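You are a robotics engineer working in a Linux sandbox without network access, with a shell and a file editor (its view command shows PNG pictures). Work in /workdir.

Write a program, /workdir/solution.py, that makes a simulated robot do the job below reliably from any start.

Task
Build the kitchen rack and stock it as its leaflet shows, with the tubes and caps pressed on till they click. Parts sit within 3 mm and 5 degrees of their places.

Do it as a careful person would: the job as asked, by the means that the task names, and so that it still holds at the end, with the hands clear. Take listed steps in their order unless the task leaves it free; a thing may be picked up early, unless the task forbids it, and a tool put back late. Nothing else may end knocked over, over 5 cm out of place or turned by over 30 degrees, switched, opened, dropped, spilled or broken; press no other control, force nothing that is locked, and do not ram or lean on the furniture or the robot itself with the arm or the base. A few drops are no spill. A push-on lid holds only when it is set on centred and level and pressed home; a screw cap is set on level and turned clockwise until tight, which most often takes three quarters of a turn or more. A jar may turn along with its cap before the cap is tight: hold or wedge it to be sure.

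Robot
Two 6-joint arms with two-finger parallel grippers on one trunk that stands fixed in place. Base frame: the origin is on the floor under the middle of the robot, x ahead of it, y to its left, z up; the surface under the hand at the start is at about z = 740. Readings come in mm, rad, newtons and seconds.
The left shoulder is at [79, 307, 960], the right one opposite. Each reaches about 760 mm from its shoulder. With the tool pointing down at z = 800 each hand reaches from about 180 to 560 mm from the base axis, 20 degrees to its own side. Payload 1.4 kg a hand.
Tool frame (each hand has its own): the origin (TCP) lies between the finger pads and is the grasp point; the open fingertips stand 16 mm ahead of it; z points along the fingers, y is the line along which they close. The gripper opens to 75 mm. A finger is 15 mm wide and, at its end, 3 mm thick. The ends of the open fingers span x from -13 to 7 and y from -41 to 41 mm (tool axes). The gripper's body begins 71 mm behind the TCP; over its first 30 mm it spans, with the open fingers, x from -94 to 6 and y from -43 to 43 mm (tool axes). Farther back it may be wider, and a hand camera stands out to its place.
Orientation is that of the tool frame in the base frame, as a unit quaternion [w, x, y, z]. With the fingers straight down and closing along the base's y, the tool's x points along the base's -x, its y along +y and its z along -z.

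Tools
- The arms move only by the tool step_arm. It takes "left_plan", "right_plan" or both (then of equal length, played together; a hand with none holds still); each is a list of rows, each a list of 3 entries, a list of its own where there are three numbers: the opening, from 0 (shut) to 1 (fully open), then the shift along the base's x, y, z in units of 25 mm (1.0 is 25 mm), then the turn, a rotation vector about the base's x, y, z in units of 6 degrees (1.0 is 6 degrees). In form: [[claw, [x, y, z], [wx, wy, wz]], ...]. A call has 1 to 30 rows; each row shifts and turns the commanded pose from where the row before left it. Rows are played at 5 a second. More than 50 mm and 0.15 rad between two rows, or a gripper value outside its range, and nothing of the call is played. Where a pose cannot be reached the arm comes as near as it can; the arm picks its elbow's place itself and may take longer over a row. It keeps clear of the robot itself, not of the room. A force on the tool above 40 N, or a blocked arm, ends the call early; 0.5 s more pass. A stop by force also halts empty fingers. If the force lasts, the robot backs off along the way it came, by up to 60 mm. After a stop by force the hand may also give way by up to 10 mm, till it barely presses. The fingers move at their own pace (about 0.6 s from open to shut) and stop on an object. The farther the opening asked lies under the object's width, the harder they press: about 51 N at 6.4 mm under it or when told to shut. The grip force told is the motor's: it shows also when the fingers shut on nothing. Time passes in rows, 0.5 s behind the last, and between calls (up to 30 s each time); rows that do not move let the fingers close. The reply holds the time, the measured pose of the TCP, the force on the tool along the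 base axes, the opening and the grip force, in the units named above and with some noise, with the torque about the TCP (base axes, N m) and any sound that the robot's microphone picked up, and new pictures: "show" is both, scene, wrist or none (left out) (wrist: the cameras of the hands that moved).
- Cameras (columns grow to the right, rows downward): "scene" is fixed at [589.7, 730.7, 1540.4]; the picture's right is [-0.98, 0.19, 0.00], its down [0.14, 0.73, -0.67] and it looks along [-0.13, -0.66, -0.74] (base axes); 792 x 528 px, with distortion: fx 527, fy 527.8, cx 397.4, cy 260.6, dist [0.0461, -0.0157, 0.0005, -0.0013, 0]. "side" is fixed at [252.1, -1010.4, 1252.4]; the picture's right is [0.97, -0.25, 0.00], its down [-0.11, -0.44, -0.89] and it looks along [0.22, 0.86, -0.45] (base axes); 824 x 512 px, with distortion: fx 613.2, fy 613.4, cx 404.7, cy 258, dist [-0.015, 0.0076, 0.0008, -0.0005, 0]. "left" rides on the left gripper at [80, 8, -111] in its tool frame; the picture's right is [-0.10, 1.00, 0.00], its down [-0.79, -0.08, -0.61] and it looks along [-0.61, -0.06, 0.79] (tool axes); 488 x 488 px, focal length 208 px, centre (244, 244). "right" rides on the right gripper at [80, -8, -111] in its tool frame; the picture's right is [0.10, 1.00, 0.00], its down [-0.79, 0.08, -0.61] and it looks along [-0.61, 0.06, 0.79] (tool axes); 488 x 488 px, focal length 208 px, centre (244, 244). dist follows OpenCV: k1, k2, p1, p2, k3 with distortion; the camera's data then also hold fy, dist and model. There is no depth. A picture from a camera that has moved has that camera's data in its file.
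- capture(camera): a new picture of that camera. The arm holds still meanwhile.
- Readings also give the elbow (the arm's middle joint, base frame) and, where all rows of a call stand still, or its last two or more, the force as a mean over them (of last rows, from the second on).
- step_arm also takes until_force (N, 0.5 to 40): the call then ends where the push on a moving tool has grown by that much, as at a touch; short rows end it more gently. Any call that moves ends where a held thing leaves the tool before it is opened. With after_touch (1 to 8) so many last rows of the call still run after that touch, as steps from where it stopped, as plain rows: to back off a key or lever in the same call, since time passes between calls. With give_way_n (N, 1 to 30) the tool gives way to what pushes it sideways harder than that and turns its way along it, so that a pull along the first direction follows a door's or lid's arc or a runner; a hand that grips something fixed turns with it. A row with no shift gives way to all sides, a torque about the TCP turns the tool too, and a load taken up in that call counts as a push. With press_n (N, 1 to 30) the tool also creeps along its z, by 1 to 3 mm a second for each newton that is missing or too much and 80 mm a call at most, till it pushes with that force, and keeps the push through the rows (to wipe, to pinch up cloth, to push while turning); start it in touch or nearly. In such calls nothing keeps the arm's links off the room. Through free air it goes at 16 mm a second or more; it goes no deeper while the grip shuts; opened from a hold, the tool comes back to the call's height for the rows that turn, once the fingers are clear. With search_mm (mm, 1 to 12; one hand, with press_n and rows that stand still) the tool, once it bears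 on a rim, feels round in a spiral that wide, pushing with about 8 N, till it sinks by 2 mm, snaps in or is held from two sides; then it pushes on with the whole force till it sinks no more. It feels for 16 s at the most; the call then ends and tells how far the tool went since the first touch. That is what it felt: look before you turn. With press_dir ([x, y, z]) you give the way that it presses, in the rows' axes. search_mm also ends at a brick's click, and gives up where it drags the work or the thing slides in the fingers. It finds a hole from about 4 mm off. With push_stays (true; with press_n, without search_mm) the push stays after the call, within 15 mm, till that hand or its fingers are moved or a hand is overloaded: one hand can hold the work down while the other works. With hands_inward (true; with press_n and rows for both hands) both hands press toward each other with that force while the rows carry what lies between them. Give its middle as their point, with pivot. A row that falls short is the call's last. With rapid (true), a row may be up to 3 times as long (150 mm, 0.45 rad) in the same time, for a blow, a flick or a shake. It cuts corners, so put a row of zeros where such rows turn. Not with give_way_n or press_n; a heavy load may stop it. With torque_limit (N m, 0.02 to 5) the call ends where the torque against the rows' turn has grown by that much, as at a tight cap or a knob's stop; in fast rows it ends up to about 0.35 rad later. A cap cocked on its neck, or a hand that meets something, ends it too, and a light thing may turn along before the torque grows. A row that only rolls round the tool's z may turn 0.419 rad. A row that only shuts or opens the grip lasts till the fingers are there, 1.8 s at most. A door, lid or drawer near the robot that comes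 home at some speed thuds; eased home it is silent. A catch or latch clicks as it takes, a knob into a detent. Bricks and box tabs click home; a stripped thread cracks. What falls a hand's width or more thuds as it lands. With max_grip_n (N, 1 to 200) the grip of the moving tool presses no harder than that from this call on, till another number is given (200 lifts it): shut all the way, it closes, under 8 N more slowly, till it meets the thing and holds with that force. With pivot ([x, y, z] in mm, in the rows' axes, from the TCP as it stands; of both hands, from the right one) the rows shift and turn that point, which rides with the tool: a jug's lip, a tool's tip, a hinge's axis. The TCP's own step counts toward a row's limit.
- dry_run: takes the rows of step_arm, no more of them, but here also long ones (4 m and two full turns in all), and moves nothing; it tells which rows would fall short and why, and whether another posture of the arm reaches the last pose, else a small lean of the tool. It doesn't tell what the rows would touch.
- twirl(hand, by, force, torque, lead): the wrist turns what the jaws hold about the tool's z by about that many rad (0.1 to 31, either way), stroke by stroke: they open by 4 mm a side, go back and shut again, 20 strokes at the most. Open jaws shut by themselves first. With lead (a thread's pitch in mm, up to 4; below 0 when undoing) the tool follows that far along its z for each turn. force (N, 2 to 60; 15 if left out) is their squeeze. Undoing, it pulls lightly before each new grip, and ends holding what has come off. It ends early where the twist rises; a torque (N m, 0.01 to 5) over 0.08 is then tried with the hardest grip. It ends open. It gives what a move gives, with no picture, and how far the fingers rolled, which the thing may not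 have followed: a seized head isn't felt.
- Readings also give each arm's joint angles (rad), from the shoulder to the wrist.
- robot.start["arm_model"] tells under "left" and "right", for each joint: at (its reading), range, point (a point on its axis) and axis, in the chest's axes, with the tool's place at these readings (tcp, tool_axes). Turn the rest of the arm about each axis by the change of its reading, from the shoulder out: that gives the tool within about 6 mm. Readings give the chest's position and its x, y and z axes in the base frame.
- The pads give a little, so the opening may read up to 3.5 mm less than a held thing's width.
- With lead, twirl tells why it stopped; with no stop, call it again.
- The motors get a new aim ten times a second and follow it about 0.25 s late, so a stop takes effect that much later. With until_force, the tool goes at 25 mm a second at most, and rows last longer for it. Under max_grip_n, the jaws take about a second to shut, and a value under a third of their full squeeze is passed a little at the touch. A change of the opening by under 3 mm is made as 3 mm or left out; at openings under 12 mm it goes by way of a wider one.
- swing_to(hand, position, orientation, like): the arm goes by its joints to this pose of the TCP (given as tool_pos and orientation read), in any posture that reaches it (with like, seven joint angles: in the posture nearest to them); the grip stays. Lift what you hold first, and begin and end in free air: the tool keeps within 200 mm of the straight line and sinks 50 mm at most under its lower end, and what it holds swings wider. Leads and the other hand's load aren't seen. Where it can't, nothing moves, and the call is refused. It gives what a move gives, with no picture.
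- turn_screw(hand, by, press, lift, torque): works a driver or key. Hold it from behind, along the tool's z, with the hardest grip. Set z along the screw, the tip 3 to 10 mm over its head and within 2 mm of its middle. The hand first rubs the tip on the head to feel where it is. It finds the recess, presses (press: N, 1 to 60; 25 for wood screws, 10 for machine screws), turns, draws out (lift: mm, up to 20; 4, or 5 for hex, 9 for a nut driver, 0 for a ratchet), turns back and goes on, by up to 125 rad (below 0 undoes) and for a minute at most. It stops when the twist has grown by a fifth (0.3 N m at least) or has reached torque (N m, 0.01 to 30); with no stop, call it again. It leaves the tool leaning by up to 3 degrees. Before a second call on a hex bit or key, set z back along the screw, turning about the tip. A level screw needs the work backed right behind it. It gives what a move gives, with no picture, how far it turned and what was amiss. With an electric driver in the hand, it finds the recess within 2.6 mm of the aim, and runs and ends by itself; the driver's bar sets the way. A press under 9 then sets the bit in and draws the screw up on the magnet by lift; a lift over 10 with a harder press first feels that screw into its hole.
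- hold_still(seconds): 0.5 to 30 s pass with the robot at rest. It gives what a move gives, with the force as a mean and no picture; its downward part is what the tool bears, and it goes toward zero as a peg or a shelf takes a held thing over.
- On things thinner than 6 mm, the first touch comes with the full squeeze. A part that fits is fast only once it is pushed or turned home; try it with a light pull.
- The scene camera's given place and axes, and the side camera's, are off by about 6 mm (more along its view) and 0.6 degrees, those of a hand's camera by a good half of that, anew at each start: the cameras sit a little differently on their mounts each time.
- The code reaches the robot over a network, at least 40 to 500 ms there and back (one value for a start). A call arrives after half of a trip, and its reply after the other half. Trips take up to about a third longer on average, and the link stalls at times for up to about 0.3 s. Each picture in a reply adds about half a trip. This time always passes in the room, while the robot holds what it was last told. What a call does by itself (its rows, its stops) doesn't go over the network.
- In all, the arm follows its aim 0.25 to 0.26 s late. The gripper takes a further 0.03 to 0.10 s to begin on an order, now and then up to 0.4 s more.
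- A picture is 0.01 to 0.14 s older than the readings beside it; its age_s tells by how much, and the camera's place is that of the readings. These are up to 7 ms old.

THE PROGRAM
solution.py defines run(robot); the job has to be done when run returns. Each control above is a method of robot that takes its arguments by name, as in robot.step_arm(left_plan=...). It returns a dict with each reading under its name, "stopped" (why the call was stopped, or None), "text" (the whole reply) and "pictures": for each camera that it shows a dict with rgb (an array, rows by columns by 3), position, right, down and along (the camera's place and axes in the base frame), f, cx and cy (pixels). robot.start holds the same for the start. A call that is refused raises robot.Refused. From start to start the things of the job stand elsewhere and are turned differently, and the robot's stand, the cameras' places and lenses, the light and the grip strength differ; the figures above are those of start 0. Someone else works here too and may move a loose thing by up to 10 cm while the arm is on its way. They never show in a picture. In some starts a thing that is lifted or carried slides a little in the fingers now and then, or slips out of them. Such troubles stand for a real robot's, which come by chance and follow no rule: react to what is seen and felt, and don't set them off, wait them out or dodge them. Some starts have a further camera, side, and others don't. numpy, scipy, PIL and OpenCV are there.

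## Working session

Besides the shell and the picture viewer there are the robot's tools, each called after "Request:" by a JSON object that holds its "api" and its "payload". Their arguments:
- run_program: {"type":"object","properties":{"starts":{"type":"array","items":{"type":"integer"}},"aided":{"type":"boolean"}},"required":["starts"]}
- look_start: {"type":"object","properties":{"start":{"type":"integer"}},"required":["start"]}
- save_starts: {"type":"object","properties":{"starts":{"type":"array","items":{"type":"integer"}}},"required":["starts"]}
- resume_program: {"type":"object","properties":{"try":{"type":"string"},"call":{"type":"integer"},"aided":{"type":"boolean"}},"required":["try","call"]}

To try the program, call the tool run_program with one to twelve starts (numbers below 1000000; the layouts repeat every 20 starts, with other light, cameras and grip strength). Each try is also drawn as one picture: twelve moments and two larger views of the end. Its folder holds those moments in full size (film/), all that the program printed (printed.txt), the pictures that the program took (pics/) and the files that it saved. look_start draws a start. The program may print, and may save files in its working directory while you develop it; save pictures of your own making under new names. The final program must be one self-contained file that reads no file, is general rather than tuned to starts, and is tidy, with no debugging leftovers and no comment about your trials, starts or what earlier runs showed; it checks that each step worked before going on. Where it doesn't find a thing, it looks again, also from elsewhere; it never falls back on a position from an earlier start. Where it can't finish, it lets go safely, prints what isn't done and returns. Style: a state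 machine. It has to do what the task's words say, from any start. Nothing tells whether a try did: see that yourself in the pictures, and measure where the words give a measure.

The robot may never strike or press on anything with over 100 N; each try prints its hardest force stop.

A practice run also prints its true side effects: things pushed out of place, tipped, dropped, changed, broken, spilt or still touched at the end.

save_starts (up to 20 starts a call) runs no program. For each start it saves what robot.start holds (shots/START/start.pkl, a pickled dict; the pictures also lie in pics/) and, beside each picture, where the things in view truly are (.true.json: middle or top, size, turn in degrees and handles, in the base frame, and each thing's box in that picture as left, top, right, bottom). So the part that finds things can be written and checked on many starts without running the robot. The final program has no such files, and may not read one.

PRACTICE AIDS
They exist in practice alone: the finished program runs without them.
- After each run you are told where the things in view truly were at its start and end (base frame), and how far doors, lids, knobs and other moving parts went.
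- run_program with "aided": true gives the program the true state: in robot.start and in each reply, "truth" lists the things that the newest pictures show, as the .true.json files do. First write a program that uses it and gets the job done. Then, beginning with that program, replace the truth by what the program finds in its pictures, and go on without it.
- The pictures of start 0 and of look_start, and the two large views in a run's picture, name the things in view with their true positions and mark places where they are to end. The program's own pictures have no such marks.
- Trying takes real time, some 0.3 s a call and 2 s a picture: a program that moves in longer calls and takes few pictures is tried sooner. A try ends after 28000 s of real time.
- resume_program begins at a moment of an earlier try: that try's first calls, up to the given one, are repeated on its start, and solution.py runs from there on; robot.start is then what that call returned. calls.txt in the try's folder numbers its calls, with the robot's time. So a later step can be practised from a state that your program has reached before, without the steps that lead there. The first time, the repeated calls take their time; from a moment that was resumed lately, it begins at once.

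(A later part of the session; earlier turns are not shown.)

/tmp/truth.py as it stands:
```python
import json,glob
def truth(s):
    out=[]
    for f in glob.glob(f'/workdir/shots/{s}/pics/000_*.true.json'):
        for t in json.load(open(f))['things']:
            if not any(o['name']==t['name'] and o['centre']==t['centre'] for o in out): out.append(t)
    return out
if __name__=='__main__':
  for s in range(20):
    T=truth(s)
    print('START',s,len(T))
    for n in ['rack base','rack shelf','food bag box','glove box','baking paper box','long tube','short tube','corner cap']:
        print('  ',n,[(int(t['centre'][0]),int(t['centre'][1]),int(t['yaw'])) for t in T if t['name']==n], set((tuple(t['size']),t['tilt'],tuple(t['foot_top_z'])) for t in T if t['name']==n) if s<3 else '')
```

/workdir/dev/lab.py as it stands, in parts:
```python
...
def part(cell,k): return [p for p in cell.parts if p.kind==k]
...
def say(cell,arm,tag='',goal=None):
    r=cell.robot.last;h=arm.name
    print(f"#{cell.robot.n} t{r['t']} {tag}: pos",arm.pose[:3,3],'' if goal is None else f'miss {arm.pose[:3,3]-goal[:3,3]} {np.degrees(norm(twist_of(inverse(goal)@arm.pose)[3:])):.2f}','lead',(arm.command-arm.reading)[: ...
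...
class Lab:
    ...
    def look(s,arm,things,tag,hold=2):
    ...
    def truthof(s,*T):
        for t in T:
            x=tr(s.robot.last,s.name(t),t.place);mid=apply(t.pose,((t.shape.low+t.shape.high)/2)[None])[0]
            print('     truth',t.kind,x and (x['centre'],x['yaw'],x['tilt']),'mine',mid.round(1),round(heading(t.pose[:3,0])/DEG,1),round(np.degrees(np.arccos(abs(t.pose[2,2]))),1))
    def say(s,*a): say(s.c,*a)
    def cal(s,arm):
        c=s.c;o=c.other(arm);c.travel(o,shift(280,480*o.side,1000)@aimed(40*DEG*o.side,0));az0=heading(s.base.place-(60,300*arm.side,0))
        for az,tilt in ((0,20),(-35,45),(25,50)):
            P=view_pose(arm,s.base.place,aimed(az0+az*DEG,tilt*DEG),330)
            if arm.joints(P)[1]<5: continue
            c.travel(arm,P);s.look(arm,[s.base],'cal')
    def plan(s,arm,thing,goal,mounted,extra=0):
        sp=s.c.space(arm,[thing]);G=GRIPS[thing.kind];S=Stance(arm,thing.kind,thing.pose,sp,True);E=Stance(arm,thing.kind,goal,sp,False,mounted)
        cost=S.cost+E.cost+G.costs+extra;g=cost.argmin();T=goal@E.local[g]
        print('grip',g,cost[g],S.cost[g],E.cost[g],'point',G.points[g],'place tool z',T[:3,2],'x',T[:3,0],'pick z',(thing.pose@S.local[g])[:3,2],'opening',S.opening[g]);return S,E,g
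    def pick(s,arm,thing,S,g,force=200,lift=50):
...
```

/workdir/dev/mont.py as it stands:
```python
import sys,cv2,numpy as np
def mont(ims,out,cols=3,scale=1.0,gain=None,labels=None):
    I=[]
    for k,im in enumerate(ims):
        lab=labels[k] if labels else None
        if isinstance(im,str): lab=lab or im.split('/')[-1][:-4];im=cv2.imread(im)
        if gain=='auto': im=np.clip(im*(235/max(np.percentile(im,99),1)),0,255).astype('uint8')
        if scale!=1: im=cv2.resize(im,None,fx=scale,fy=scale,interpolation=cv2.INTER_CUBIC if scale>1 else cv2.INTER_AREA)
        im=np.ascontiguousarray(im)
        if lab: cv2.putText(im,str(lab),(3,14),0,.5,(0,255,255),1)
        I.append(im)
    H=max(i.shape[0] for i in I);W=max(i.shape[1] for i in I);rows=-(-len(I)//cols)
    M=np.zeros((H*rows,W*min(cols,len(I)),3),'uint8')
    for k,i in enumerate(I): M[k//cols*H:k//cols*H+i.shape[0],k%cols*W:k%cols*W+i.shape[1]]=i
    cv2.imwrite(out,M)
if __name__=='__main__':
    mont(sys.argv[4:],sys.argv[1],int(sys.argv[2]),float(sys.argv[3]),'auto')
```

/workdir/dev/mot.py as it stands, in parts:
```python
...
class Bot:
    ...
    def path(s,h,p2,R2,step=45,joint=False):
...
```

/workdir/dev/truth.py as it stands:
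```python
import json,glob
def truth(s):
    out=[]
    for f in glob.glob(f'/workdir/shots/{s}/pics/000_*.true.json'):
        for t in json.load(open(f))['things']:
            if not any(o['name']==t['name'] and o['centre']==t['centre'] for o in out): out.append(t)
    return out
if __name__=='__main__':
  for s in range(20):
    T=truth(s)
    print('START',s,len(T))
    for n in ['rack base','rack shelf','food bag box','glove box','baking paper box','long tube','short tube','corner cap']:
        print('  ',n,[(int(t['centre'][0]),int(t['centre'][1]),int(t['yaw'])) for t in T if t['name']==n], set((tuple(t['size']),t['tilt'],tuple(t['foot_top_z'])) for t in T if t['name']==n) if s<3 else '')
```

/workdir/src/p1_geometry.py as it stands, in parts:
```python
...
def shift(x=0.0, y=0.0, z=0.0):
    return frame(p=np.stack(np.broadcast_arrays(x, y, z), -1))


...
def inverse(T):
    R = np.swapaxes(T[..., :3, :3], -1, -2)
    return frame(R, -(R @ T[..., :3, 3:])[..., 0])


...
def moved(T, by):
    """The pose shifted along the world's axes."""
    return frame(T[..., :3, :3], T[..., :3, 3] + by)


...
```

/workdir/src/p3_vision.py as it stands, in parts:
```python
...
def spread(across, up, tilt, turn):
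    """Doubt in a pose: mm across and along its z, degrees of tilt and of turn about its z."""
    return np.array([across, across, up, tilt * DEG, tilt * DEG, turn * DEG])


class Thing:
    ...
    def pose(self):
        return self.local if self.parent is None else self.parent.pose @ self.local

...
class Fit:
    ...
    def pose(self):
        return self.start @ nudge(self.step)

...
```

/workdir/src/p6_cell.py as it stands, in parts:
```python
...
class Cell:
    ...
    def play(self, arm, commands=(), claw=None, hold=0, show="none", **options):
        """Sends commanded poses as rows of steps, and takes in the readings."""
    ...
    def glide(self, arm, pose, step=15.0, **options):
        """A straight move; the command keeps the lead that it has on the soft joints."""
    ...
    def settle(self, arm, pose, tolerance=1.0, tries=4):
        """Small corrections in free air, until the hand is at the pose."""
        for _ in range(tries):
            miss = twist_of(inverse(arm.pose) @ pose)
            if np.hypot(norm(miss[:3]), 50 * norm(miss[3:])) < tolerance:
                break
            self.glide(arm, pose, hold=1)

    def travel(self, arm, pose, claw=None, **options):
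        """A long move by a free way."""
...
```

```bash
cd /workdir; cat src/p5_space.py src/p6_cell.py src/p7_plan.py src/p8_skills.py
```

```text
# ---------------------------------------------------------------- free space

def bare_blocks(*blocks):
    cx, cy, hx, hy, _, bottom, top = np.array(blocks).T
    x, y = (cx + hx).max(), (cy + hy).max()
    return Shape([block((-x, x), (-y, y), (bottom.min(), top.max()))], STEEL, blocks=blocks)


ROBOT_STAND = bare_blocks((0, 0, 167, 430, 0, 790, 858), (60, 300, 55, 55, 55, 858, 1010))
LEAFLET = bare_blocks((0, 0, 20, 225, 0, -10, 330))


class Space:
    """What an arm has to keep clear of: the table, solids given as (shape, pose), and the other arm."""

    def __init__(self, solids, other_arm=None):
        self.solids = [(shape, pose[:3, 3], inverse(pose)) for shape, pose in solids]
        self.other = other_arm

    def gaps(self, places, radii, table=True, within=40.0):
        """Each ball's distance from the nearest obstacle, where that is under the given reach."""
        flat = places.reshape(-1, 3)
        size = np.broadcast_to(radii, places.shape[:-1]).ravel()
        nearest = flat[:, 2] - TABLE_Z if table else np.full(len(flat), np.inf)
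        for shape, _, to_shape in self.solids:
            local = flat @ to_shape[:3, :3].T + to_shape[:3, 3]
            near = np.flatnonzero(np.maximum(shape.low - local, local - shape.high).max(1) < within + size)
            nearest[near] = np.minimum(nearest[near], shape.distance(local[near]))
        if self.other is not None:
            centres, sizes = self.other
            far, which = cKDTree(centres).query(flat, 3, distance_upper_bound=within + 110)
            nearest = np.minimum(nearest, (far - np.append(sizes, 0)[which]).min(1) - 15)
        return np.minimum(nearest - size, within).reshape(places.shape[:-1])


def joint_path(a, b, step):
    """Joint angles from a to b, about step mm of the hand's way apart."""
    n = int(joint_distance(a, b) / step) + 2
    return a + np.linspace(0, 1, n)[:, None] * (b - a)


def joint_distance(a, b):
    return norm((a - b) * (550, 450, 380, 220, 200, 130))


def find_route(arm, goal, space):
    """Joint angles to pass on a free way from where the arm is to the goal, or None."""
    rng = np.random.default_rng(1)
    nodes = [arm.q, goal]
    for end in (arm.q, goal):
        tool = arm.tool_at(end)
        inward = -unit((tool[:3, 3] - (60, 300 * arm.side, 0)) * (1, 1, 0))
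        steps = [Z * up + inward * back for up, back in ((40, 0), (90, 20), (150, 50), (220, 110), (50, 70), (110, 140))]
        q, slack = arm.joints(moved(tool[None], np.array(steps + [-80 * tool[:3, 2]])))
        nodes += list(q[slack > 3])
    for _ in range(24):
        high = arm.q + rng.uniform(-0.2, 1.2, 6) * (goal - arm.q)
        high[1:3] = rng.uniform(-0.1, 0.8), rng.uniform(1.5, 2.2)
        high[3] = rng.uniform(-0.1, 0.1) + (arm.q[1:4].sum() + goal[1:4].sum()) / 2 - high[1:3].sum()
        nodes.append(np.clip(high, JOINT_LOW + 0.05, JOINT_HIGH - 0.05))
    nodes = np.array(nodes)
    opening = max(arm.opening, arm.claw * FULL_OPENING)
    at_ends = space.gaps(*arm.balls(nodes[:2], opening, arm.load))
    upright = arm.held is not None and arm.held.shape.radius > 80

    def free(a, b):
        path = joint_path(nodes[a], nodes[b], 14)
        way = np.array([joint_distance(path, end) for end in nodes[:2]])
        need = np.minimum((at_ends[:, None] - 2 + 0.12 * way[..., None]).min(0), 25)
        leans = upright and (arm.tool_at(path) @ arm.held.local)[:, 2, 2].min() < np.cos(40 * DEG)
        return not leans and (space.gaps(*arm.balls(path, opening, arm.load)) > need).all()

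    cost, checked = joint_distance(nodes[:, None], nodes) + 60, set()
    for _ in range(300):
        length, before = dijkstra(cost, False, 1, return_predecessors=True)
        if length[0] > 1e5:
            break
        way = [0]
        while way[-1] != 1:
            way.append(before[way[-1]])
        for leg in zip(way, way[1:]):
            if leg not in checked and not free(*leg):
                cost[leg] = cost[leg[::-1]] = 1e6
                break
            checked.add(leg)
        else:
            return nodes[way]
    return None


# ---------------------------------------------------------------- moving and looking

class Trouble(Exception):
    """A step did not go as planned; the state machine looks again and retries."""


class Cell:
    """The robot with all it knows of the table."""

    def __init__(self, robot):
        self.robot, self.belief = robot, Belief()
        self.arms = [Arm(self.belief, name, robot.start) for name in ("left", "right")]
        self.parts, self.fixtures, self.table_colours = [], [(ROBOT_STAND, frame())], {}

    def other(self, arm):
        return self.arms[arm is self.arms[0]]

    def space(self, arm=None, without=()):
        """Obstacles; those for a given arm include the other one as it stands."""
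        solids = [(p.shape, p.pose) for p in self.parts if p not in without and (arm is None or p is not arm.held)]
        other = None if arm is None else self.other(arm)
        return Space(solids + self.fixtures, other and other.balls(other.q, other.opening))

    def play(self, arm, commands=(), claw=None, hold=0, show="none", **options):
        """Sends commanded poses as rows of steps, and takes in the readings."""
        arm.claw = arm.claw if claw is None else float(np.clip(claw / FULL_OPENING, 0, 1))
        poses = [arm.command, *commands]
        rows = [[arm.claw, ((b - a)[:3, 3] / 25).tolist(), (twist_of(b @ inverse(a))[3:] / (6 * DEG)).tolist()]
                for a, b in zip(poses, poses[1:] + poses[-1:] * hold)] if len(poses) > 1 else [[arm.claw, [0] * 3, [0] * 3]] * hold
        for first in range(0, len(rows), 30):
            last = first + 30 >= len(rows)
            reply = self.robot.step_arm(**{arm.name + "_plan": rows[first:first + 30]}, show=show if last else "none", **options)
            for each in self.arms:
                each.read(reply)
            if reply["stopped"]:
                break
        arm.command = arm.reading if reply["stopped"] else poses[-1]
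        return reply

    def glide(self, arm, pose, step=15.0, **options):
        """A straight move; the command keeps the lead that it has on the soft joints."""
        goal = arm.reading_for(pose)
        goal = frame(goal[:3, :3] @ arm.reading[:3, :3].T @ arm.command[:3, :3], (goal - arm.reading + arm.command)[:3, 3])
        way = twist_of(inverse(arm.command) @ goal)
        n = int(max(norm(way[:3]), 200 * norm(way[3:])) / step) + 1
        ends = np.r_[8 * np.arange(1, n), 8 * n - np.array([3, 1, 0] if n > 1 else [0])] - 1
        return self.play(arm, blend(arm.command, goal, 8 * n)[ends], **options)

    def settle(self, arm, pose, tolerance=1.0, tries=4):
        """Small corrections in free air, until the hand is at the pose."""
        for _ in range(tries):
            miss = twist_of(inverse(arm.pose) @ pose)
            if np.hypot(norm(miss[:3]), 50 * norm(miss[3:])) < tolerance:
                break
            self.glide(arm, pose, hold=1)

    def travel(self, arm, pose, claw=None, **options):
        """A long move by a free way."""
        if claw is not None:
            arm.claw = claw / FULL_OPENING
        route = find_route(arm, arm.joints(pose)[0], self.space(arm))
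        if route is None:
            raise Trouble(f"no free way for the {arm.name} arm")
        path = np.vstack([joint_path(a, b, 2)[1:] for a, b in zip(route, route[1:])])
        tools = link_frames(arm.side, np.vstack([arm.q, path]))[-1]
        turn = norm(np.diff(tools[:, :3, :3], axis=0).reshape(-1, 9)) / 2 ** 0.5
        way = np.cumsum(np.maximum(norm(np.diff(tools[:, :3, 3], axis=0)), turn * 340))
        top, stops = 38.0 if arm.held is None else 28.0, [way[-1]]
        while stops[-1] > 0:
            stops.append(stops[-1] - min(top, 4 + 0.7 * (way[-1] - stops[-1]), 10 + 0.5 * stops[-1]))
        rows = np.unique(np.minimum(np.searchsorted(way, stops[:-1]), len(path) - 1))
        return self.play(arm, tools[1:][rows], **options)

    def picture(self, reply, camera):
        picture = Picture(reply["pictures"][camera.kind], camera, self.table_colours.get(camera.kind))
        self.table_colours[camera.kind] = picture.table_colour
        return picture

    def screens(self, thing):
        """Whatever may hide the thing."""
        others = [p for p in self.parts if norm(p.place - thing.place) < 420] + [arm.fingers for arm in self.arms]
        return [(p.shape, p.pose) for p in others if p is not thing]

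    def measure(self, picture, thing, least=0.5):
        """Fits a thing to a picture and takes the result in if it is good."""
        fit = Fit(picture, thing, self.screens(thing))
        fit.good = fit.count > 0 and fit.quality > least and fit.surprise < 6
        if fit.good:
            fit.accept()
        return fit

    def look(self, arm, hold=2):
        return self.picture(self.play(arm, hold=hold, show="wrist"), arm.camera)


# ---------------------------------------------------------------- choosing grips

HOVER = 45.0
HALF_TURN = spin(2, np.array([0, np.pi]))


def family(kind):
    return kind.split()[-1]


def pinch(point, turn, down, reach):
    """The tool's pose with its pads on a point and its fingertips reach mm further down."""
    dx, _, dz = down @ turn[:3, :3]
    lowest = max(7 * dx, -4.7 * dx) + FINGERTIP * dz
    from_tip = (dx + FINGERTIP * dz - lowest + reach) / (dx / 4 + dz)
    return shift(*point) @ turn @ shift(from_tip / 4 - 1, 0, from_tip - FINGERTIP)


class Grips:
    """The ways to hold one kind of part, as poses of the tool in the part's axes, each with a cost."""

    def __init__(self, kind):
        shape, self.family = SHAPES[kind], family(kind)
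        top, rows = shape.high[2], []
        if self.family == "tube":
            self.width, self.opening = 2 * TUBE_RADIUS, 40.0
            for lean, at in itertools.product((-28, -22, -15, 0, 15, 30, 40, 48, 55), (0, top - 24, top - 14)):
                if lean < 10 or at == 0:
                    rows.append(((0, 0, at), aimed(0, (90 + lean) * DEG), X, 8.0, at / 30))
        elif self.family == "cap":
            self.width, self.opening = 2 * CAP_RADIUS, 42.0
            rows = [((0, 0, 12), aimed(0, lean * DEG), -Z, 9.0 - 3 * (lean > 50), abs(lean - 25) / 40)
                    for lean in (-10, 0, 10, 20, 30, 38, 44, 48, 52, 55)]
        elif self.family == "box":
            self.width, self.opening = BOX_WIDTH, FULL_OPENING
            for lean, at in itertools.product((-25, -12, 0, 12, 25, 35, 45, 52, 60), (0, -20, -45)):
                rows.append(((at, 0, top - 14), aimed(0, lean * DEG), -Z, 15.0, (at / 22) ** 2 + abs(lean) / 90))
        else:
            self.width, self.opening = TRAY_WALL, 20.0
            a, b = np.array(TRAY_HALF) - TRAY_WALL / 2
            for lean, side in itertools.product((-20, 0, 15, 30, 40, 48, 55), (1, -1)):
                turn = aimed(0, lean * DEG)
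                rows += [((at, side * b, 13), turn, -Z, 7.0, (at / 30) ** 2) for at in (0, -25, -50)]
                rows += [((side * a, at, 13), spin(2, np.pi / 2) @ turn, -Z, 7.0, 0.7 + (at / 25) ** 2) for at in (0, -20)]
        self.points = np.array([row[0] for row in rows], float)
        self.poses = np.array([pinch(*row[:4]) for row in rows])
        self.costs = np.array([row[4] for row in rows])

    def alike(self, mounted):
        """Turns that leave the part looking the same."""
        round_about = spin(2, np.arange(0, 360, 10) * DEG)
        if self.family == "tube":
            over = spin(0, np.array([0, np.pi]))
            return (over[:, None] @ round_about).reshape(-1, 4, 4) if mounted else over
        return round_about if self.family == "cap" else HALF_TURN

    def slants(self, picking):
        """Ways of meeting the part out of square, which gain reach: (turn, opening, cost)."""
        found = [(frame(), self.opening, 0)]
        for s in (1, -1):
            if self.family == "tube" and picking:
                found += [(spin(0, s * a * DEG), opening, cost) for a, opening, cost in ((15, 55, 1.5), (30, 68, 3), (45, 75, 6))]
            if self.family == "box":
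                found += [(spin(0, s * a * DEG), self.opening, cost) for a, cost in ((7, 1.5), (14, 3.5))]
                found += [(spin(0, s * a * DEG), self.opening, cost) for a, cost in ((22, 5), (30, 8)) if picking]
        return found

    def tools(self, pose, slant, mounted=False):
        """The tool's poses for every symmetry and grip, with the part at the pose."""
        about = frame(p=self.points)
        return pose @ self.alike(mounted)[:, None] @ (about @ slant @ inverse(about) @ self.poses)


GRIPS = {kind: Grips(kind) for kind in SHAPES}


def hazard(arm, tools, opening, width, space, target):
    """How tight it is to lower the hand to each pose; infinite where it can't be done."""
    q, slack = arm.joints(tools)
    slack = np.minimum(slack, arm.joints(moved(tools, Z * HOVER * 0.7))[1] + 3)
    cost, able = np.full(slack.shape, np.inf), slack > 4
    if able.any():
        places, radii = arm.balls(q[able], opening)
        finger = np.arange(len(radii)) < 2 * len(FINGER_BALLS)
        tip = finger & (radii < 4)
        on_the_way = places + Z * np.array([0, 14, 28, HOVER])[:, None, None, None]
        shut = arm.balls(q[able], min(opening, width))[0]
        room = space.gaps(np.concatenate([on_the_way, shut[None]]), radii, table=False, within=22).min(0) + 6 * tip
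        room = np.minimum(room, places[..., 2] - radii - TABLE_Z + np.where(tip, 20, 4 * finger)).min(1)
        own = target.gaps(places, radii, table=False, within=5)
        fits = (own > np.where(finger, 0.5, 4)).all(1) & ((places[..., 2] - radii).min(1) > TABLE_Z + 0.8) & (room > 7)
        cost[able] = np.where(fits, 6 * (1 - np.minimum(room, 20) / 20) ** 2 + 5 * (1 - np.minimum(slack[able], 40) / 40) ** 2, np.inf)
    return cost


class Stance:
    """For each grip, an arm's best way to a part at a pose: its cost, and the tool's pose in the part's axes."""

    def __init__(self, arm, kind, pose, space, picking, mounted=False, wanted=slice(None)):
        grips = GRIPS[kind]
        self.arm, self.pose, n = arm, pose, len(grips.costs)
        self.cost, self.local, self.opening = np.full(n, np.inf), np.zeros((n, 4, 4)), np.zeros(n)
        self.turn, self.slant = np.zeros((n, 4, 4)), np.zeros((n, 4, 4))
        target, which = Space([(SHAPES[kind], pose)]), np.arange(n)[wanted]
        for slant, opening, extra in grips.slants(picking):
            tools = grips.tools(pose, slant, mounted)
            worth = which[self.cost[which] > extra]
            cost = hazard(arm, tools[:, worth], opening, grips.width, space, target) + extra
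            for column, g in enumerate(worth):
                best = cost[:, column].argmin()
                if cost[best, column] < self.cost[g]:
                    self.cost[g], self.local[g], self.opening[g] = cost[best, column], inverse(pose) @ tools[best, g], opening
                    self.turn[g], self.slant[g] = grips.alike(mounted)[best], self.local[g] @ inverse(grips.poses[g])


# ---------------------------------------------------------------- skills

def lying_doubt(kind, across, turn):
    """Doubt in the pose of a part that rests on the table."""
    if family(kind) == "tube":
        return np.array([0.2, across, across, turn * DEG, 0.1 * DEG, 0.01 * DEG])
    return spread(across, 0.2, 0.05, 0.01 if kind == "cap" else turn)
```

```bash
cd /workdir; cat dev/core.py dev/lab.py solution.py
```

```text
import glob
for _f in sorted(glob.glob('/workdir/src/p*.py')):
    exec(compile(open(_f).read(),_f,'exec'),globals())
import pickle,sys
sys.path.insert(0,'/workdir/dev')
from mont import mont
np.set_printoptions(precision=2,suppress=True,linewidth=170)
def bright(rgb): return np.clip((rgb[...,::-1]/max(np.percentile(rgb,99),1))**.8*240,0,255).astype('uint8')
def draw(pic,fits,sc=3,crop=True,pad=12):
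    im=cv2.resize(bright(pic.rgb),None,fx=sc,fy=sc,interpolation=cv2.INTER_CUBIC);U=[]
    for F in fits:
        if not len(F.outline.points): continue
        uv=F.outline.pixels(F.pose);U.append(uv);met=getattr(F,'met',np.zeros(len(uv)))
        if len(met)!=len(uv): met=np.zeros(len(uv))
        for u,b,m in zip(uv,F.outline.border,met): cv2.circle(im,tuple(np.int32(((u+.5)*sc-.5)*16)),15,((0,255,0) if b else (255,255,0)) if m>.4 else (0,0,255),-1,cv2.LINE_AA,4)
    if crop and U:
        U=np.vstack(U);a=np.int32(np.maximum(U.min(0)-pad,0)*sc);b=np.int32((U.max(0)+pad)*sc);im=im[a[1]:b[1],a[0]:b[0]]
    return np.ascontiguousarray(im)
"""helpers for experiments"""
from core import *
import core,json,os,time
from truth import truth
def kind_of(t):
    n=t['name']
    if n=='rack shelf': return 'beige shelf' if t['centre'][1]>0 else 'orange shelf'
    return {'rack base':'base','long tube':'long tube','short tube':'short tube','corner cap':'cap','food bag box':'blue box','glove box':'pink box','baking paper box':'yellow box'}.get(n)
def pose_of(t):
    k=kind_of(t);x,y,z=t['centre'];R=spin(2,t['yaw']*DEG)
    if 'tube' in k: return shift(x,y,751)@R@spin(2,np.pi/2)@spin(1,np.pi/2)
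    return shift(x,y,740+{'base':3,'beige shelf':12,'orange shelf':12}.get(k,0))@R
def doubt_of(k,a,t):
    if 'tube' in k: return np.array([.2,a,a,t*DEG,.1*DEG,.01*DEG])
    return spread(a,.2,.05,t if k!='cap' else .01)
def start_no(): return int(os.getcwd().split('start')[-1].split('_')[0])
def seed(cell,T,a=1.5,t=1):
    for th in T:
        k=kind_of(th)
        if k: cell.parts.append(Thing(cell.belief,k,SHAPES[k],pose_of(th),doubt_of(k,a,t)))
def part(cell,k): return [p for p in cell.parts if p.kind==k]
class Spy:
    """wraps the robot, logs all replies"""
    def __init__(s,r): s.r=r;s.start=r.start;s.Refused=r.Refused;s.log=[];s.n=0
    def __getattr__(s,k):
        f=getattr(s.r,k)
        def g(**kw):
            r=f(**kw);s.n+=1;s.last=r;s.log.append((k,kw,r));return r
        return g
def extra(r):
    return ' / '.join(l for l in r['text'].split('\n') if not l.startswith(('left_','right_','chest','t:','left joints','right joints','truth')) and l.strip())[:600]
def say(cell,arm,tag='',goal=None):
    r=cell.robot.last;h=arm.name
    print(f"#{cell.robot.n} t{r['t']} {tag}: pos",arm.pose[:3,3],'' if goal is None else f'miss {arm.pose[:3,3]-goal[:3,3]} {np.degrees(norm(twist_of(inverse(goal)@arm.pose)[3:])):.2f}','lead',(arm.command-arm.reading)[:3,3],'F',arm.force,'w',arm.opening,'g',r[h+'_grasp_force'],r['stopped'] or '',extra(r))
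def view_pose(arm,target,R,d,up=22):
    a=(37.7-up)*DEG;return frame(R[:3,:3],target-R[:3,:3]@(np.array([-np.sin(a),0,np.cos(a)])*d+arm.camera.local[:3,3]))
def tr(r,name,near):
    T=[t for t in r.get('truth',[]) if t['name']==name];return min(T,key=lambda t:norm(np.array(t['centre'])-near),default=None)

IN_HAND=np.array([1.2,.25,1.2,.4*DEG,1.5*DEG,.4*DEG])
class Lab:
    def __init__(s,robot,cal=True):
        s.robot=Spy(robot);s.c=c=Cell(s.robot);seed(c,truth(start_no()%20),3,2);s.ims=[];s.base=part(c,'base')[0]
        for a in c.arms: c.measure(c.picture(robot.start,a.camera),a.fingers)
    def name(s,t): return {'base':'rack base','beige shelf':'rack shelf','orange shelf':'rack shelf','cap':'corner cap','blue box':'food bag box','pink box':'glove box','yellow box':'baking paper box'}.get(t.kind,t.kind)
    def look(s,arm,things,tag,hold=2):
        c=s.c;pic=c.look(arm,hold);FF=[]
        for t in things:
            f=c.measure(pic,t,.4)
            x=tr(s.robot.last,s.name(t),t.place)
            if x and t.parent is None and norm(np.array(x['centre'][:2])-t.place[:2])>14:
                print('MOVED',t.kind,x);P=pose_of(x)
                if P[:3,0]@t.pose[:3,0]<0 and 'tube' not in t.kind: P=P@spin(2,np.pi)
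                t.put(P,doubt_of(t.kind,4,2));f=c.measure(pic,t,.4)
            FF.append(f)
        print('  look',tag,*[f"{f.thing.kind} q{f.quality:.2f} s{f.surprise:.1f} {f.step[:3].round(1)} {np.degrees(f.step[3:]).round(1)} |" for f in FF]);s.ims.append(draw(pic,FF,1.3,False)[:460]);cv2.imwrite(f'm{len(s.ims):02d}.png',draw(pic,FF,2,False)[:720]);mont(s.ims[-12:],'m.png',3)
    def truthof(s,*T):
        for t in T:
            x=tr(s.robot.last,s.name(t),t.place);mid=apply(t.pose,((t.shape.low+t.shape.high)/2)[None])[0]
            print('     truth',t.kind,x and (x['centre'],x['yaw'],x['tilt']),'mine',mid.round(1),round(heading(t.pose[:3,0])/DEG,1),round(np.degrees(np.arccos(abs(t.pose[2,2]))),1))
    def say(s,*a): say(s.c,*a)
    def cal(s,arm):
        c=s.c;o=c.other(arm);c.travel(o,shift(280,480*o.side,1000)@aimed(40*DEG*o.side,0));az0=heading(s.base.place-(60,300*arm.side,0))
        for az,tilt in ((0,20),(-35,45),(25,50)):
            P=view_pose(arm,s.base.place,aimed(az0+az*DEG,tilt*DEG),330)
            if arm.joints(P)[1]<5: continue
            c.travel(arm,P);s.look(arm,[s.base],'cal')
    def plan(s,arm,thing,goal,mounted,extra=0):
        sp=s.c.space(arm,[thing]);G=GRIPS[thing.kind];S=Stance(arm,thing.kind,thing.pose,sp,True);E=Stance(arm,thing.kind,goal,sp,False,mounted)
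        cost=S.cost+E.cost+G.costs+extra;g=cost.argmin();T=goal@E.local[g]
        print('grip',g,cost[g],S.cost[g],E.cost[g],'point',G.points[g],'place tool z',T[:3,2],'x',T[:3,0],'pick z',(thing.pose@S.local[g])[:3,2],'opening',S.opening[g]);return S,E,g
    def pick(s,arm,thing,S,g,force=200,lift=50):
        c=s.c;G=GRIPS[thing.kind]
        c.travel(arm,moved(thing.pose@S.local[g],Z*45),claw=S.opening[g]);s.look(arm,[thing],'hover')
        c.glide(arm,moved(thing.pose@S.local[g],Z*45));c.glide(arm,moved(thing.pose@S.local[g],Z*22));s.look(arm,[thing],'near');s.truthof(thing)
        P=thing.pose@S.local[g];c.glide(arm,P);c.settle(arm,P);s.say(arm,'settled',P)
        c.play(arm,claw=0,hold=3 if force==200 else 7,max_grip_n=force);s.say(arm,'shut',P)
        off=twist_of(inverse(arm.pose)@P)*(1,0,1,0,1,0)
        thing.put(nudge(off)@inverse(G.poses[g]),np.zeros(6),arm);thing.loosen(IN_HAND,G.poses[g]);arm.held=thing
        c.glide(arm,moved(arm.pose,Z*lift));s.look(arm,[thing],'lifted');s.truthof(thing);s.say(arm,'lifted')
import sys
sys.path.insert(0,'/workdir/dev')
from lab import *
def run(robot):
    b=Lab(robot);c=b.c;L,R=c.arms;base=b.base;robot=b.robot;b.cal(L)
    for n,(tube,peg) in enumerate(zip(sorted(part(c,'long tube'),key=lambda t:t.place[0])[:3],(1,2,0))):
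        goal=lambda:base.pose@shift(*PEGS[peg]+Z*60.5);print('goal',goal()[:3,3])
        S,E,g=b.plan(L,tube,goal(),True);b.pick(L,tube,S,g)
        T=lambda h:moved(goal()@E.turn[g]@inverse(tube.local),Z*h)
        c.travel(L,T(45));b.look(L,[base,tube],'above');b.truthof(tube)
        c.glide(L,T(24));b.look(L,[base,tube],'above2')
        c.glide(L,T(18));c.settle(L,T(18));b.say(L,'ready',T(18));b.look(L,[base,tube],'ready');b.truthof(tube)
        if n==0:
            for h in (12,8,4,0,-4,-8,-12,-16,-20,-24):
                c.play(L,[moved(L.command,-Z*(6 if h==12 else 4))],hold=2,show='wrist' if h%8==0 else 'none');b.say(L,f'down {h}',T(0))
                if h%8==0: b.truthof(tube,base)
                if robot.last['stopped']: break
        elif n==1:
            c.play(L,hold=10,press_n=25,press_dir=[0,0,-1],search_mm=5,show='wrist');b.say(L,'search',T(0));b.truthof(tube,base);print(robot.last.keys())
        else:
            c.glide(L,T(10),hold=1);b.say(L,'in',T(0))
            c.play(L,hold=15,press_n=25,press_dir=[0,0,-1],show='wrist');b.say(L,'press',T(0));b.truthof(tube,base)
        b.look(L,[base,tube],'pressed');b.say(L,'looked');c.play(L,[L.reading],hold=1);b.say(L,'eased')
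        c.play(L,claw=40,hold=2);L.held=None;tube.put(inverse(base.pose)@goal()@E.turn[g],spread(.3,3,.5,.01),base)
        c.glide(L,moved(L.pose,Z*45));b.look(L,[base,tube],'released');b.truthof(tube,base)
```

```bash
cd /workdir; cat > solution.py <<'E'
import sys
sys.path.insert(0,'/workdir/dev')
from lab import *
def run(robot):
    b=Lab(robot);c=b.c;L,R=c.arms;base=b.base;robot=b.robot;b.cal(L)
    left=part(c,'long tube')
    for n,peg in enumerate((1,2,0)):
        goal=lambda:base.pose@shift(*PEGS[peg]+Z*60.5);print('goal',goal()[:3,3])
        plans=[(t,*b.plan(L,t,goal(),True)) for t in left]
        tube,S,E,g=min(plans,key=lambda p:p[1].cost[p[3]]+p[2].cost[p[3]]);left.remove(tube)
        b.pick(L,tube,S,g)
        T=lambda h:moved(goal()@E.turn[g]@inverse(tube.local),Z*h)
        c.travel(L,T(45));b.look(L,[base,tube],'above');b.truthof(tube)
        c.glide(L,T(24));b.look(L,[base,tube],'above2')
        c.glide(L,T(18));c.settle(L,T(18));b.say(L,'ready',T(18));b.look(L,[base,tube],'ready');b.truthof(tube)
        if n==0:
            for h in (12,8,4,0,-4,-8,-12,-16,-20,-24):
                c.play(L,[moved(L.command,-Z*(6 if h==12 else 4))],hold=2,show='wrist' if h%8==0 else 'none');b.say(L,f'down {h}',T(0))
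                if h%8==0: b.truthof(tube,base)
                if robot.last['stopped']: break
        elif n==1:
            c.play(L,hold=10,press_n=25,press_dir=[0,0,-1],search_mm=5,show='wrist');b.say(L,'search',T(0));b.truthof(tube,base);print(robot.last.keys())
        else:
            c.glide(L,T(10),hold=1);b.say(L,'in',T(0))
            c.play(L,hold=15,press_n=25,press_dir=[0,0,-1],show='wrist');b.say(L,'press',T(0));b.truthof(tube,base)
        b.look(L,[base,tube],'pressed');b.say(L,'looked');c.play(L,[L.reading],hold=1);b.say(L,'eased')
        c.play(L,claw=40,hold=2);L.held=None;tube.put(inverse(base.pose)@goal()@E.turn[g],spread(.3,3,.5,.01),base)
        c.glide(L,moved(L.pose,Z*45));b.look(L,[base,tube],'released');b.truthof(tube,base)
E
```

```text
(no output)
```

Request:
{"api": "run_program", "payload": {"starts": [9], "aided": true}}

```text
start 9: the program crashed; ended at 117 s after 63 calls; force stops 0; side effects: none; picture: runs/012_start9/film.png
truly, at the start (base frame, mm): rack base middle [551.0, 110.0, 757.0], turned -90.0 degrees; rack shelf middle [688.0, 509.0, 762.0], turned -10.0 degrees; rack shelf middle [662.0, -160.0, 762.0], turned -87.0 degrees; food bag box middle [487.0, 489.0, 765.0], turned -85.0 degrees; glove box middle [333.0, 38.0, 758.0], turned -2.0 degrees; baking paper box middle [689.0, 132.0, 760.0], turned 100.0 degrees; long tube middle [244.0, 342.0, 751.0], turned -140.0 degrees; short tube middle [446.0, -218.0, 751.0], turned -107.0 degrees; corner cap middle [620.0, 373.0, 750.0], turned -171.0 degrees; long tube middle [379.0, 355.0, 751.0], turned 177.0 degrees; short tube middle [344.0, 190.0, 751.0], turned 92.0 degrees; corner cap middle [523.0, -81.0, 750.0], turned -121.0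 degrees; long tube middle [226.0, 402.0, 751.0], turned 57.0 degrees; short tube middle [422.0, -298.0, 751.0], turned 43.0 degrees; corner cap middle [303.0, -40.0, 750.0], turned -55.0 degrees; long tube middle [259.0, 140.0, 751.0], turned -141.0 degrees
truly, at the end (base frame, mm): 
110.9 search: pos [496.21 214.33 805.73] miss [ 0.65 -0.16 -1.13] 5.24 lead [ 0.04 -0.94 20.79] F [-1.05  3.02  9.27] w 20.5 g 53.8  the left tool went since the first touch: [0.7, -0.5, -0.8]
     truth long tube ([496.0, 206.0, 805.0], 74.0, 180) mine [496.5 205.3 803. ] -89.0 5.2
     truth base ([550.0, 109.0, 757.0], -92.0, 0) mine [552.8 108.8 758.9] -89.9 0.0
dict_keys(['stopped', 'text', 't', 'left_tool_pos', 'left_orientation', 'left_ft_force', 'left_mean force', 'left_torque', 'left_gripper_width', 'left_grasp_force', 'left_joint angles', 'left_elbow', 'right_tool_pos', 'right_orientation', 'right_ft_force', 'right_mean force', 'right_torque', 'right_gripper_width', 'right_grasp_force', 'right_joint angles', 'right_elbow', "left joints allow a turn about the tool's z of", 'the left tool went since the first touch', 'chest position', 'chest axes', 'truth', 'pictures'])
  look pressed base q0.70 s4.7 [ 1.2 -1.1 -3.2] [-0.1  0.5 -0.3] | long tube q0.63 s1.8 [ 0.1 -0.  -0.1] [-0.1  0.5  0. ] |
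#59 t111.9 looked: pos [496.19 215.18 806.49]  lead [ 0.14 -0.94 20.79] F [4.29 3.7  8.93] w 20.5 g 53.6  
#60 t113.2 eased: pos [495.38 215.13 801.42]  lead [-0.2 -0.1  4.6] F [-3.8  1.6 23.5] w 20.8 g 54.1  heard: snap
  look released base q0.74 s2.3 [ 0.3 -0.7  1.5] [ 0.1 -0.4 -0.4] | long tube q0.71 s3.2 [-1.2  1.3  1.1] [-0.4 -0.1 -0.2] |
     truth long tube None mine [496.2 205.9 804.4] -90.0 0.2
     truth base None mine [552.9 108.6 758.9] -90.0 0.0
goal [609.78  11.6  803.48]
grip 0 0.0 0.0 0.0 point [0. 0. 0.] place tool z [ 0.3  -0.83 -0.47] x [-0.16  0.44 -0.88] pick z [-0.39  0.26 -0.88] opening 40.0
grip 0 6.091370750685926 6.091370750685926 0.0 point [0. 0. 0.] place tool z [ 0.3  -0.83 -0.47] x [-0.16  0.44 -0.88] pick z [ 0.07 -0.46 -0.88] opening 68.0
Traceback (most recent call last):
  File "solution.py", line 11, in run
    b.pick(L,tube,S,g)
    ~~~~~~^^^^^^^^^^^^
  File "/workdir/dev/lab.py", line 74, in pick
    c.travel(arm,moved(thing.pose@S.local[g],Z*45),claw=S.opening[g]);s.look(arm,[thing],'hover')
    ~~~~~~~~^^^^^^^^^^^^^^^^^^^^^^^^^^^^^^^^^^^^^^^^^^^^^^^^^^^^^^^^^
  File "/workdir/src/p6_cell.py", line 63, in travel
    raise Trouble(f"no free way for the {arm.name} arm")
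core.Trouble: no free way for the left arm
```

```bash
cd /workdir; cat runs/012_start9/printed.txt | cut -c1-420
```

```text
  look cal base q0.88 s1.0 [ 2.5 -2.4 -4.6] [-1.2 -1.2  0.2] |
  look cal base q0.80 s1.4 [ 2.9  1.3 -1.6] [-0.5 -0.2  0.1] |
  look cal base q0.82 s0.7 [ 0.5  0.8 -1.2] [-0.  -0.1 -0. ] |
goal [609.94 206.45 803.49]
grip 1 0.6166666666666667 0.0 0.0 point [ 0.   0.  18.5] place tool z [ 0.3  -0.83 -0.47] x [-0.16  0.44 -0.88] pick z [-0.3   0.36 -0.88] opening 40.0
grip 0 0.0 0.0 0.0 point [0. 0. 0.] place tool z [ 0.3  -0.83 -0.47] x [-0.16  0.44 -0.88] pick z [ 0.02  0.47 -0.88] opening 40.0
grip 0 inf inf 0.0 point [0. 0. 0.] place tool z [ 0.3  -0.83 -0.47] x [-0.16  0.44 -0.88] pick z [0. 0. 0.] opening 0.0
grip 14 2.056789460384371 1.5208347599918335 0.5359547003925376 point [0. 0. 0.] place tool z [ 0.26 -0.72 -0.64] x [ 0.21 -0.61  0.77] pick z [ 0.26 -0.59 -0.77] opening 55.0
  look hover long tube q0.67 s2.3 [-4.1 -1.  -6.6] [ 0.4  0.6 -0.1] |
  look near long tube q0.67 s0.7 [-0.4 -0.  -0.6] [0.  0.1 0. ] |
     truth long tube ([244.0, 342.0, 751.0], -140.0, 90) mine [242.2 343.8 751. ] 129.6 90.0
#14 t27.6 settled: pos [256.38 326.68 758.5 ] miss [ 0.1  -0.08 -0.87] 0.19 lead [ 1.03  0.79 -0.75] F [-0.3 -0.5  1.1] w 40.0 g 0.0  
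#15 t29.0 shut: pos [256.34 326.83 758.23] miss [ 0.05  0.08 -1.14] 0.28 lead [ 1.43  0.69 -0.55] F [ 1.34 -1.02  0.56] w 20.5 g 53.9  
  look lifted long tube q0.79 s0.6 [ 0.3 -0.1 -0.1] [-0.3 -0.1  0. ] |
     truth long tube ([245.0, 342.0, 797.0], -141.0, 90) mine [243.7 343.6 797.1] -16.9 89.6
#17 t31.7 lifted: pos [257.76 326.45 804.58]  lead [-0.65  1.25  2.51] F [ 0.25 -0.23 -3.03] w 20.5 g 53.4  
  look above base q0.82 s2.3 [ 0.1 -1.6 -1.5] [ 0.6 -0.1  0.1] | long tube q0.68 s1.0 [ 0.1 -0.1  0. ] [-0.2  0.   0. ] |
     truth long tube ([609.0, 204.0, 847.0], 125.0, 178) mine [612.  206.2 848.7] -69.9 1.4
  look above2 base q0.83 s1.5 [-0.4  0.2  0.6] [ 0.3 -0.1  0.1] | long tube q0.63 s0.7 [ 0.  -0.1  0. ] [ 0.1  0.3 -0. ] |
#25 t45.4 ready: pos [607.92 212.21 843.08] miss [-0.14 -0.3  -0.49] 0.24 lead [-0.75 -0.54  2.36] F [-4.4 -0.8 -1. ] w 20.5 g 54.0  
  look ready base q0.81 s1.3 [0.6 0.3 0.2] [ 0.3 -0.1  0.1] | long tube q0.60 s0.8 [-0.  0. -0.] [ 0.1 -0.1 -0. ] |
     truth long tube ([608.0, 204.0, 820.0], 125.0, 180) mine [610.4 205.4 820.8] -70.1 0.3
#27 t47.6 down 12: pos [607.01 212.64 840.4 ] miss [-0.97  0.17 14.8 ] 0.48 lead [ 0.05 -0.74 -1.04] F [0.3 0.5 2.1] w 20.5 g 53.9  
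#28 t48.6 down 8: pos [606.85 213.52 837.51] miss [-1.14  1.05 11.91] 0.54 lead [ 0.35 -1.64 -1.64] F [-0.6  1.2  4.5] w 20.5 g 53.9  
     truth long tube ([607.0, 205.0, 815.0], 125.0, 180) mine [609.2 206.4 815.4] -70.0 0.5
     truth base ([551.0, 110.0, 757.0], -90.0, 0) mine [553.5 108.4 759. ] -90.0 0.0
#29 t49.6 down 4: pos [606.77 213.47 832.35] miss [-1.22  1.    6.76] 0.67 lead [ 0.25 -1.54 -0.54] F [-3.6 -0.3  1.2] w 20.5 g 54.0  
#30 t50.6 down 0: pos [606.79 213.42 829.57] miss [-1.2   0.95  3.97] 0.64 lead [ 0.35 -1.44 -1.64] F [1.2 0.6 1.8] w 20.5 g 54.0  
     truth long tube ([607.0, 205.0, 806.0], 125.0, 179) mine [609.1 206.3 807.4] -70.0 0.6
     truth base ([551.0, 110.0, 757.0], -90.0, 0) mine [553.5 108.4 759. ] -90.0 0.0
#31 t51.6 down -4: pos [606.94 212.63 827.15] miss [-1.05  0.16  1.56] 0.90 lead [ 0.25 -0.74 -3.44] F [-4.8 -0.3  3.2] w 20.5 g 53.7  
#32 t52.5 down -8: pos [607.11 212.31 826.52] miss [-0.88 -0.16  0.93] 1.38 lead [ 0.05 -0.44 -6.84] F [-2.2  1.7  7.1] w 20.5 g 54.4  
     truth long tube ([608.0, 206.0, 805.0], 125.0, 179) mine [609.4 204.8 804.5] -70.1 1.4
     truth base ([551.0, 110.0, 757.0], -90.0, 0) mine [553.5 108.4 759. ] -90.0 0.0
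#33 t53.5 down -12: pos [606.68 212.8  825.88] miss [-1.3   0.34  0.29] 1.79 lead [  0.45  -0.94 -10.24] F [-2.7  3.1  9.8] w 20.5 g 54.0  
#34 t54.5 down -16: pos [606.86 211.97 824.93] miss [-1.13 -0.5  -0.66] 2.45 lead [  0.25  -0.14 -13.34] F [-4.2  5.4 11.9] w 20.5 g 53.8  
     truth long tube ([608.0, 206.0, 805.0], 125.0, 178) mine [609.2 204.  803.1] -70.3 2.4
     truth base ([551.0, 110.0, 758.0], -90.0, 0) mine [553.5 108.4 759. ] -90.0 0.0
#35 t55.5 down -20: pos [606.7  210.95 823.03] miss [-1.29 -1.51 -2.56] 3.44 lead [ -0.35   0.76 -16.24] F [-8.2  5.1 13.7] w 20.5 g 53.7  
#36 t56.5 down -24: pos [608.35 209.44 822.94] miss [ 0.36 -3.02 -2.65] 4.09 lead [ -1.25   2.56 -19.44] F [-4.8  6.4 15.1] w 20.5 g 54.2  
     truth long tube ([609.0, 205.0, 805.0], 124.0, 179) mine [610.9 200.9 801.3] -70.9 4.0
     truth base ([551.0, 110.0, 759.0], -90.0, 1) mine [553.5 108.4 759. ] -90.0 0.0
  look pressed base q0.76 s5.0 [ 1.7 -1.8 -2.6] [-1.   0.5 -0.1] | long tube q0.62 s2.1 [-0.2 -0.1  0.2] [-0.1  0.3  0. ] |
#37 t57.5 looked: pos [609.24 211.04 825.33]  lead [ -1.25   2.66 -19.54] F [-4.59  6.59 15.02] w 20.5 g 53.9  
#38 t58.8 eased: pos [608.75 211.22 827.77]  lead [-0.3 -0.6 -3.7] F [-1.4  0.8  3.4] w 20.5 g 53.6  
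  look released base q0.80 s3.5 [0.8 1.1 1.4] [ 0.8 -0.4 -0.3] | long tube q0.54 s3.9 [-1.9 -0.5  2.7] [0.3 0.5 0.2] |
     truth long tube ([608.0, 205.0, 805.0], 124.0, 180) mine [610.4 205.8 806. ] -70.0 0.5
     truth base ([551.0, 109.0, 757.0], -90.0, 0) mine [553.7 108.4 758.9] -90.0 0.0
goal [496.68 205.44 803.39]
grip 0 0.0 0.0 0.0 point [0. 0. 0.] place tool z [-0.   -0.88 -0.47] x [ 0.    0.47 -0.88] pick z [ 0.02  0.47 -0.88] opening 40.0
grip 0 0.0 0.0 0.0 point [0. 0. 0.] place tool z [-0.   -0.88 -0.47] x [ 0.    0.47 -0.88] pick z [-0.39  0.26 -0.88] opening 40.0
grip 13 1.5053924521472928 1.5 0.005392452147292808 point [0. 0. 0.] place tool z [-0.   -0.87 -0.5 ] x [-0.   -0.5   0.87] pick z [ 0.2  -0.46 -0.87] opening 55.0
  look hover long tube q0.48 s1.9 [-1.3  4.4 -1.8] [2.4 0.2 0.1] |
  look near long tube q0.47 s1.4 [-0.5 -0.4 -0.8] [0.2 0.1 0. ] |
     truth long tube ([379.0, 355.0, 751.0], 177.0, 90) mine [381.1 356.2 751. ] 85.1 90.0
#48 t76.5 settled: pos [380.51 352.59 758.87] miss [-0.25  0.02 -0.49] 0.17 lead [0.26 1.07 0.68] F [-1.9  1.3  1.1] w 39.4 g 0.1  
#49 t77.8 shut: pos [381.67 352.65 758.93] miss [ 0.92  0.07 -0.43] 0.28 lead [-0.64  1.07  0.78] F [-2.08  0.71  2.37] w 20.8 g 53.9  
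  look lifted long tube q0.77 s1.4 [1.2 0.1 0.1] [-0.1 -1.5  0. ] |
     truth long tube ([382.0, 355.0, 798.0], -6.0, 90) mine [379.8 356.4 796.8] -99.7 88.6
#51 t80.6 lifted: pos [379.45 353.08 805.79]  lead [1.1  0.68 2.7 ] F [ 1.26 -0.4  -3.22] w 20.8 g 53.7  
  look above base q0.79 s1.2 [-0.1 -1.9  0. ] [-0.4 -0.1 -0.2] | long tube q0.68 s0.8 [-0.1  0.1 -0.1] [-0.   0.6  0. ] |
     truth long tube ([496.0, 205.0, 847.0], 71.0, 177) mine [496.2 206.1 847.7] -90.2 1.9
  look above2 base q0.78 s1.1 [-0.5 -0.3  0.3] [-0.1 -0.1  0. ] | long tube q0.62 s0.7 [-0.1  0.   0. ] [ 0.1  0.4 -0. ] |
#56 t91.0 ready: pos [494.91 214.8  825.3 ] miss [-0.64  0.39  0.43] 0.39 lead [ 0.94 -1.24  0.49] F [-1.5 -0.9  2.2] w 20.5 g 54.1  
  look ready base q0.76 s1.2 [-0.6  0.2 -0.3] [-0.  -0.   0.1] | long tube q0.58 s0.5 [-0.   0.1 -0. ] [0. 0. 0.] |
     truth long tube ([495.0, 204.0, 822.0], 71.0, 180) mine [495.2 205.7 822.3] -89.8 0.4
#58 t110.9 search: pos [496.21 214.33 805.73] miss [ 0.65 -0.16 -1.13] 5.24 lead [ 0.04 -0.94 20.79] F [-1.05  3.02  9.27] w 20.5 g 53.8  the left tool went since the first touch: [0.7, -0.5, -0.8]
     truth long tube ([496.0, 206.0, 805.0], 74.0, 180) mine [496.5 205.3 803. ] -89.0 5.2
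     truth base ([550.0, 109.0, 757.0], -92.0, 0) mine [552.8 108.8 758.9] -89.9 0.0
dict_keys(['stopped', 'text', 't', 'left_tool_pos', 'left_orientation', 'left_ft_force', 'left_mean force', 'left_torque', 'left_gripper_width', 'left_grasp_force', 'left_joint angles', 'left_elbow', 'right_tool_pos', 'right_orientation', 'right_ft_force', 'right_mean force', 'right_torque', 'right_gripper_width', 'right_grasp_force', 'right_joint angles', 'right_elbow', "left joints allow a turn about the tool's z o
  look pressed base q0.70 s4.7 [ 1.2 -1.1 -3.2] [-0.1  0.5 -0.3] | long tube q0.63 s1.8 [ 0.1 -0.  -0.1] [-0.1  0.5  0. ] |
#59 t111.9 looked: pos [496.19 215.18 806.49]  lead [ 0.14 -0.94 20.79] F [4.29 3.7  8.93] w 20.5 g 53.6  
#60 t113.2 eased: pos [495.38 215.13 801.42]  lead [-0.2 -0.1  4.6] F [-3.8  1.6 23.5] w 20.8 g 54.1  heard: snap
  look released base q0.74 s2.3 [ 0.3 -0.7  1.5] [ 0.1 -0.4 -0.4] | long tube q0.71 s3.2 [-1.2  1.3  1.1] [-0.4 -0.1 -0.2] |
     truth long tube None mine [496.2 205.9 804.4] -90.0 0.2
     truth base None mine [552.9 108.6 758.9] -90.0 0.0
goal [609.78  11.6  803.48]
grip 0 0.0 0.0 0.0 point [0. 0. 0.] place tool z [ 0.3  -0.83 -0.47] x [-0.16  0.44 -0.88] pick z [-0.39  0.26 -0.88] opening 40.0
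grip 0 6.091370750685926 6.091370750685926 0.0 point [0. 0. 0.] place tool z [ 0.3  -0.83 -0.47] x [-0.16  0.44 -0.88] pick z [ 0.07 -0.46 -0.88] opening 68.0
Traceback (most recent call last):
  File "solution.py", line 11, in run
    b.pick(L,tube,S,g)
    ~~~~~~^^^^^^^^^^^^
  File "/workdir/dev/lab.py", line 74, in pick
    c.travel(arm,moved(thing.pose@S.local[g],Z*45),claw=S.opening[g]);s.look(arm,[thing],'hover')
    ~~~~~~~~^^^^^^^^^^^^^^^^^^^^^^^^^^^^^^^^^^^^^^^^^^^^^^^^^^^^^^^^^
  File "/workdir/src/p6_cell.py", line 63, in travel
    raise Trouble(f"no free way for the {arm.name} arm")
core.Trouble: no free way for the left arm
```

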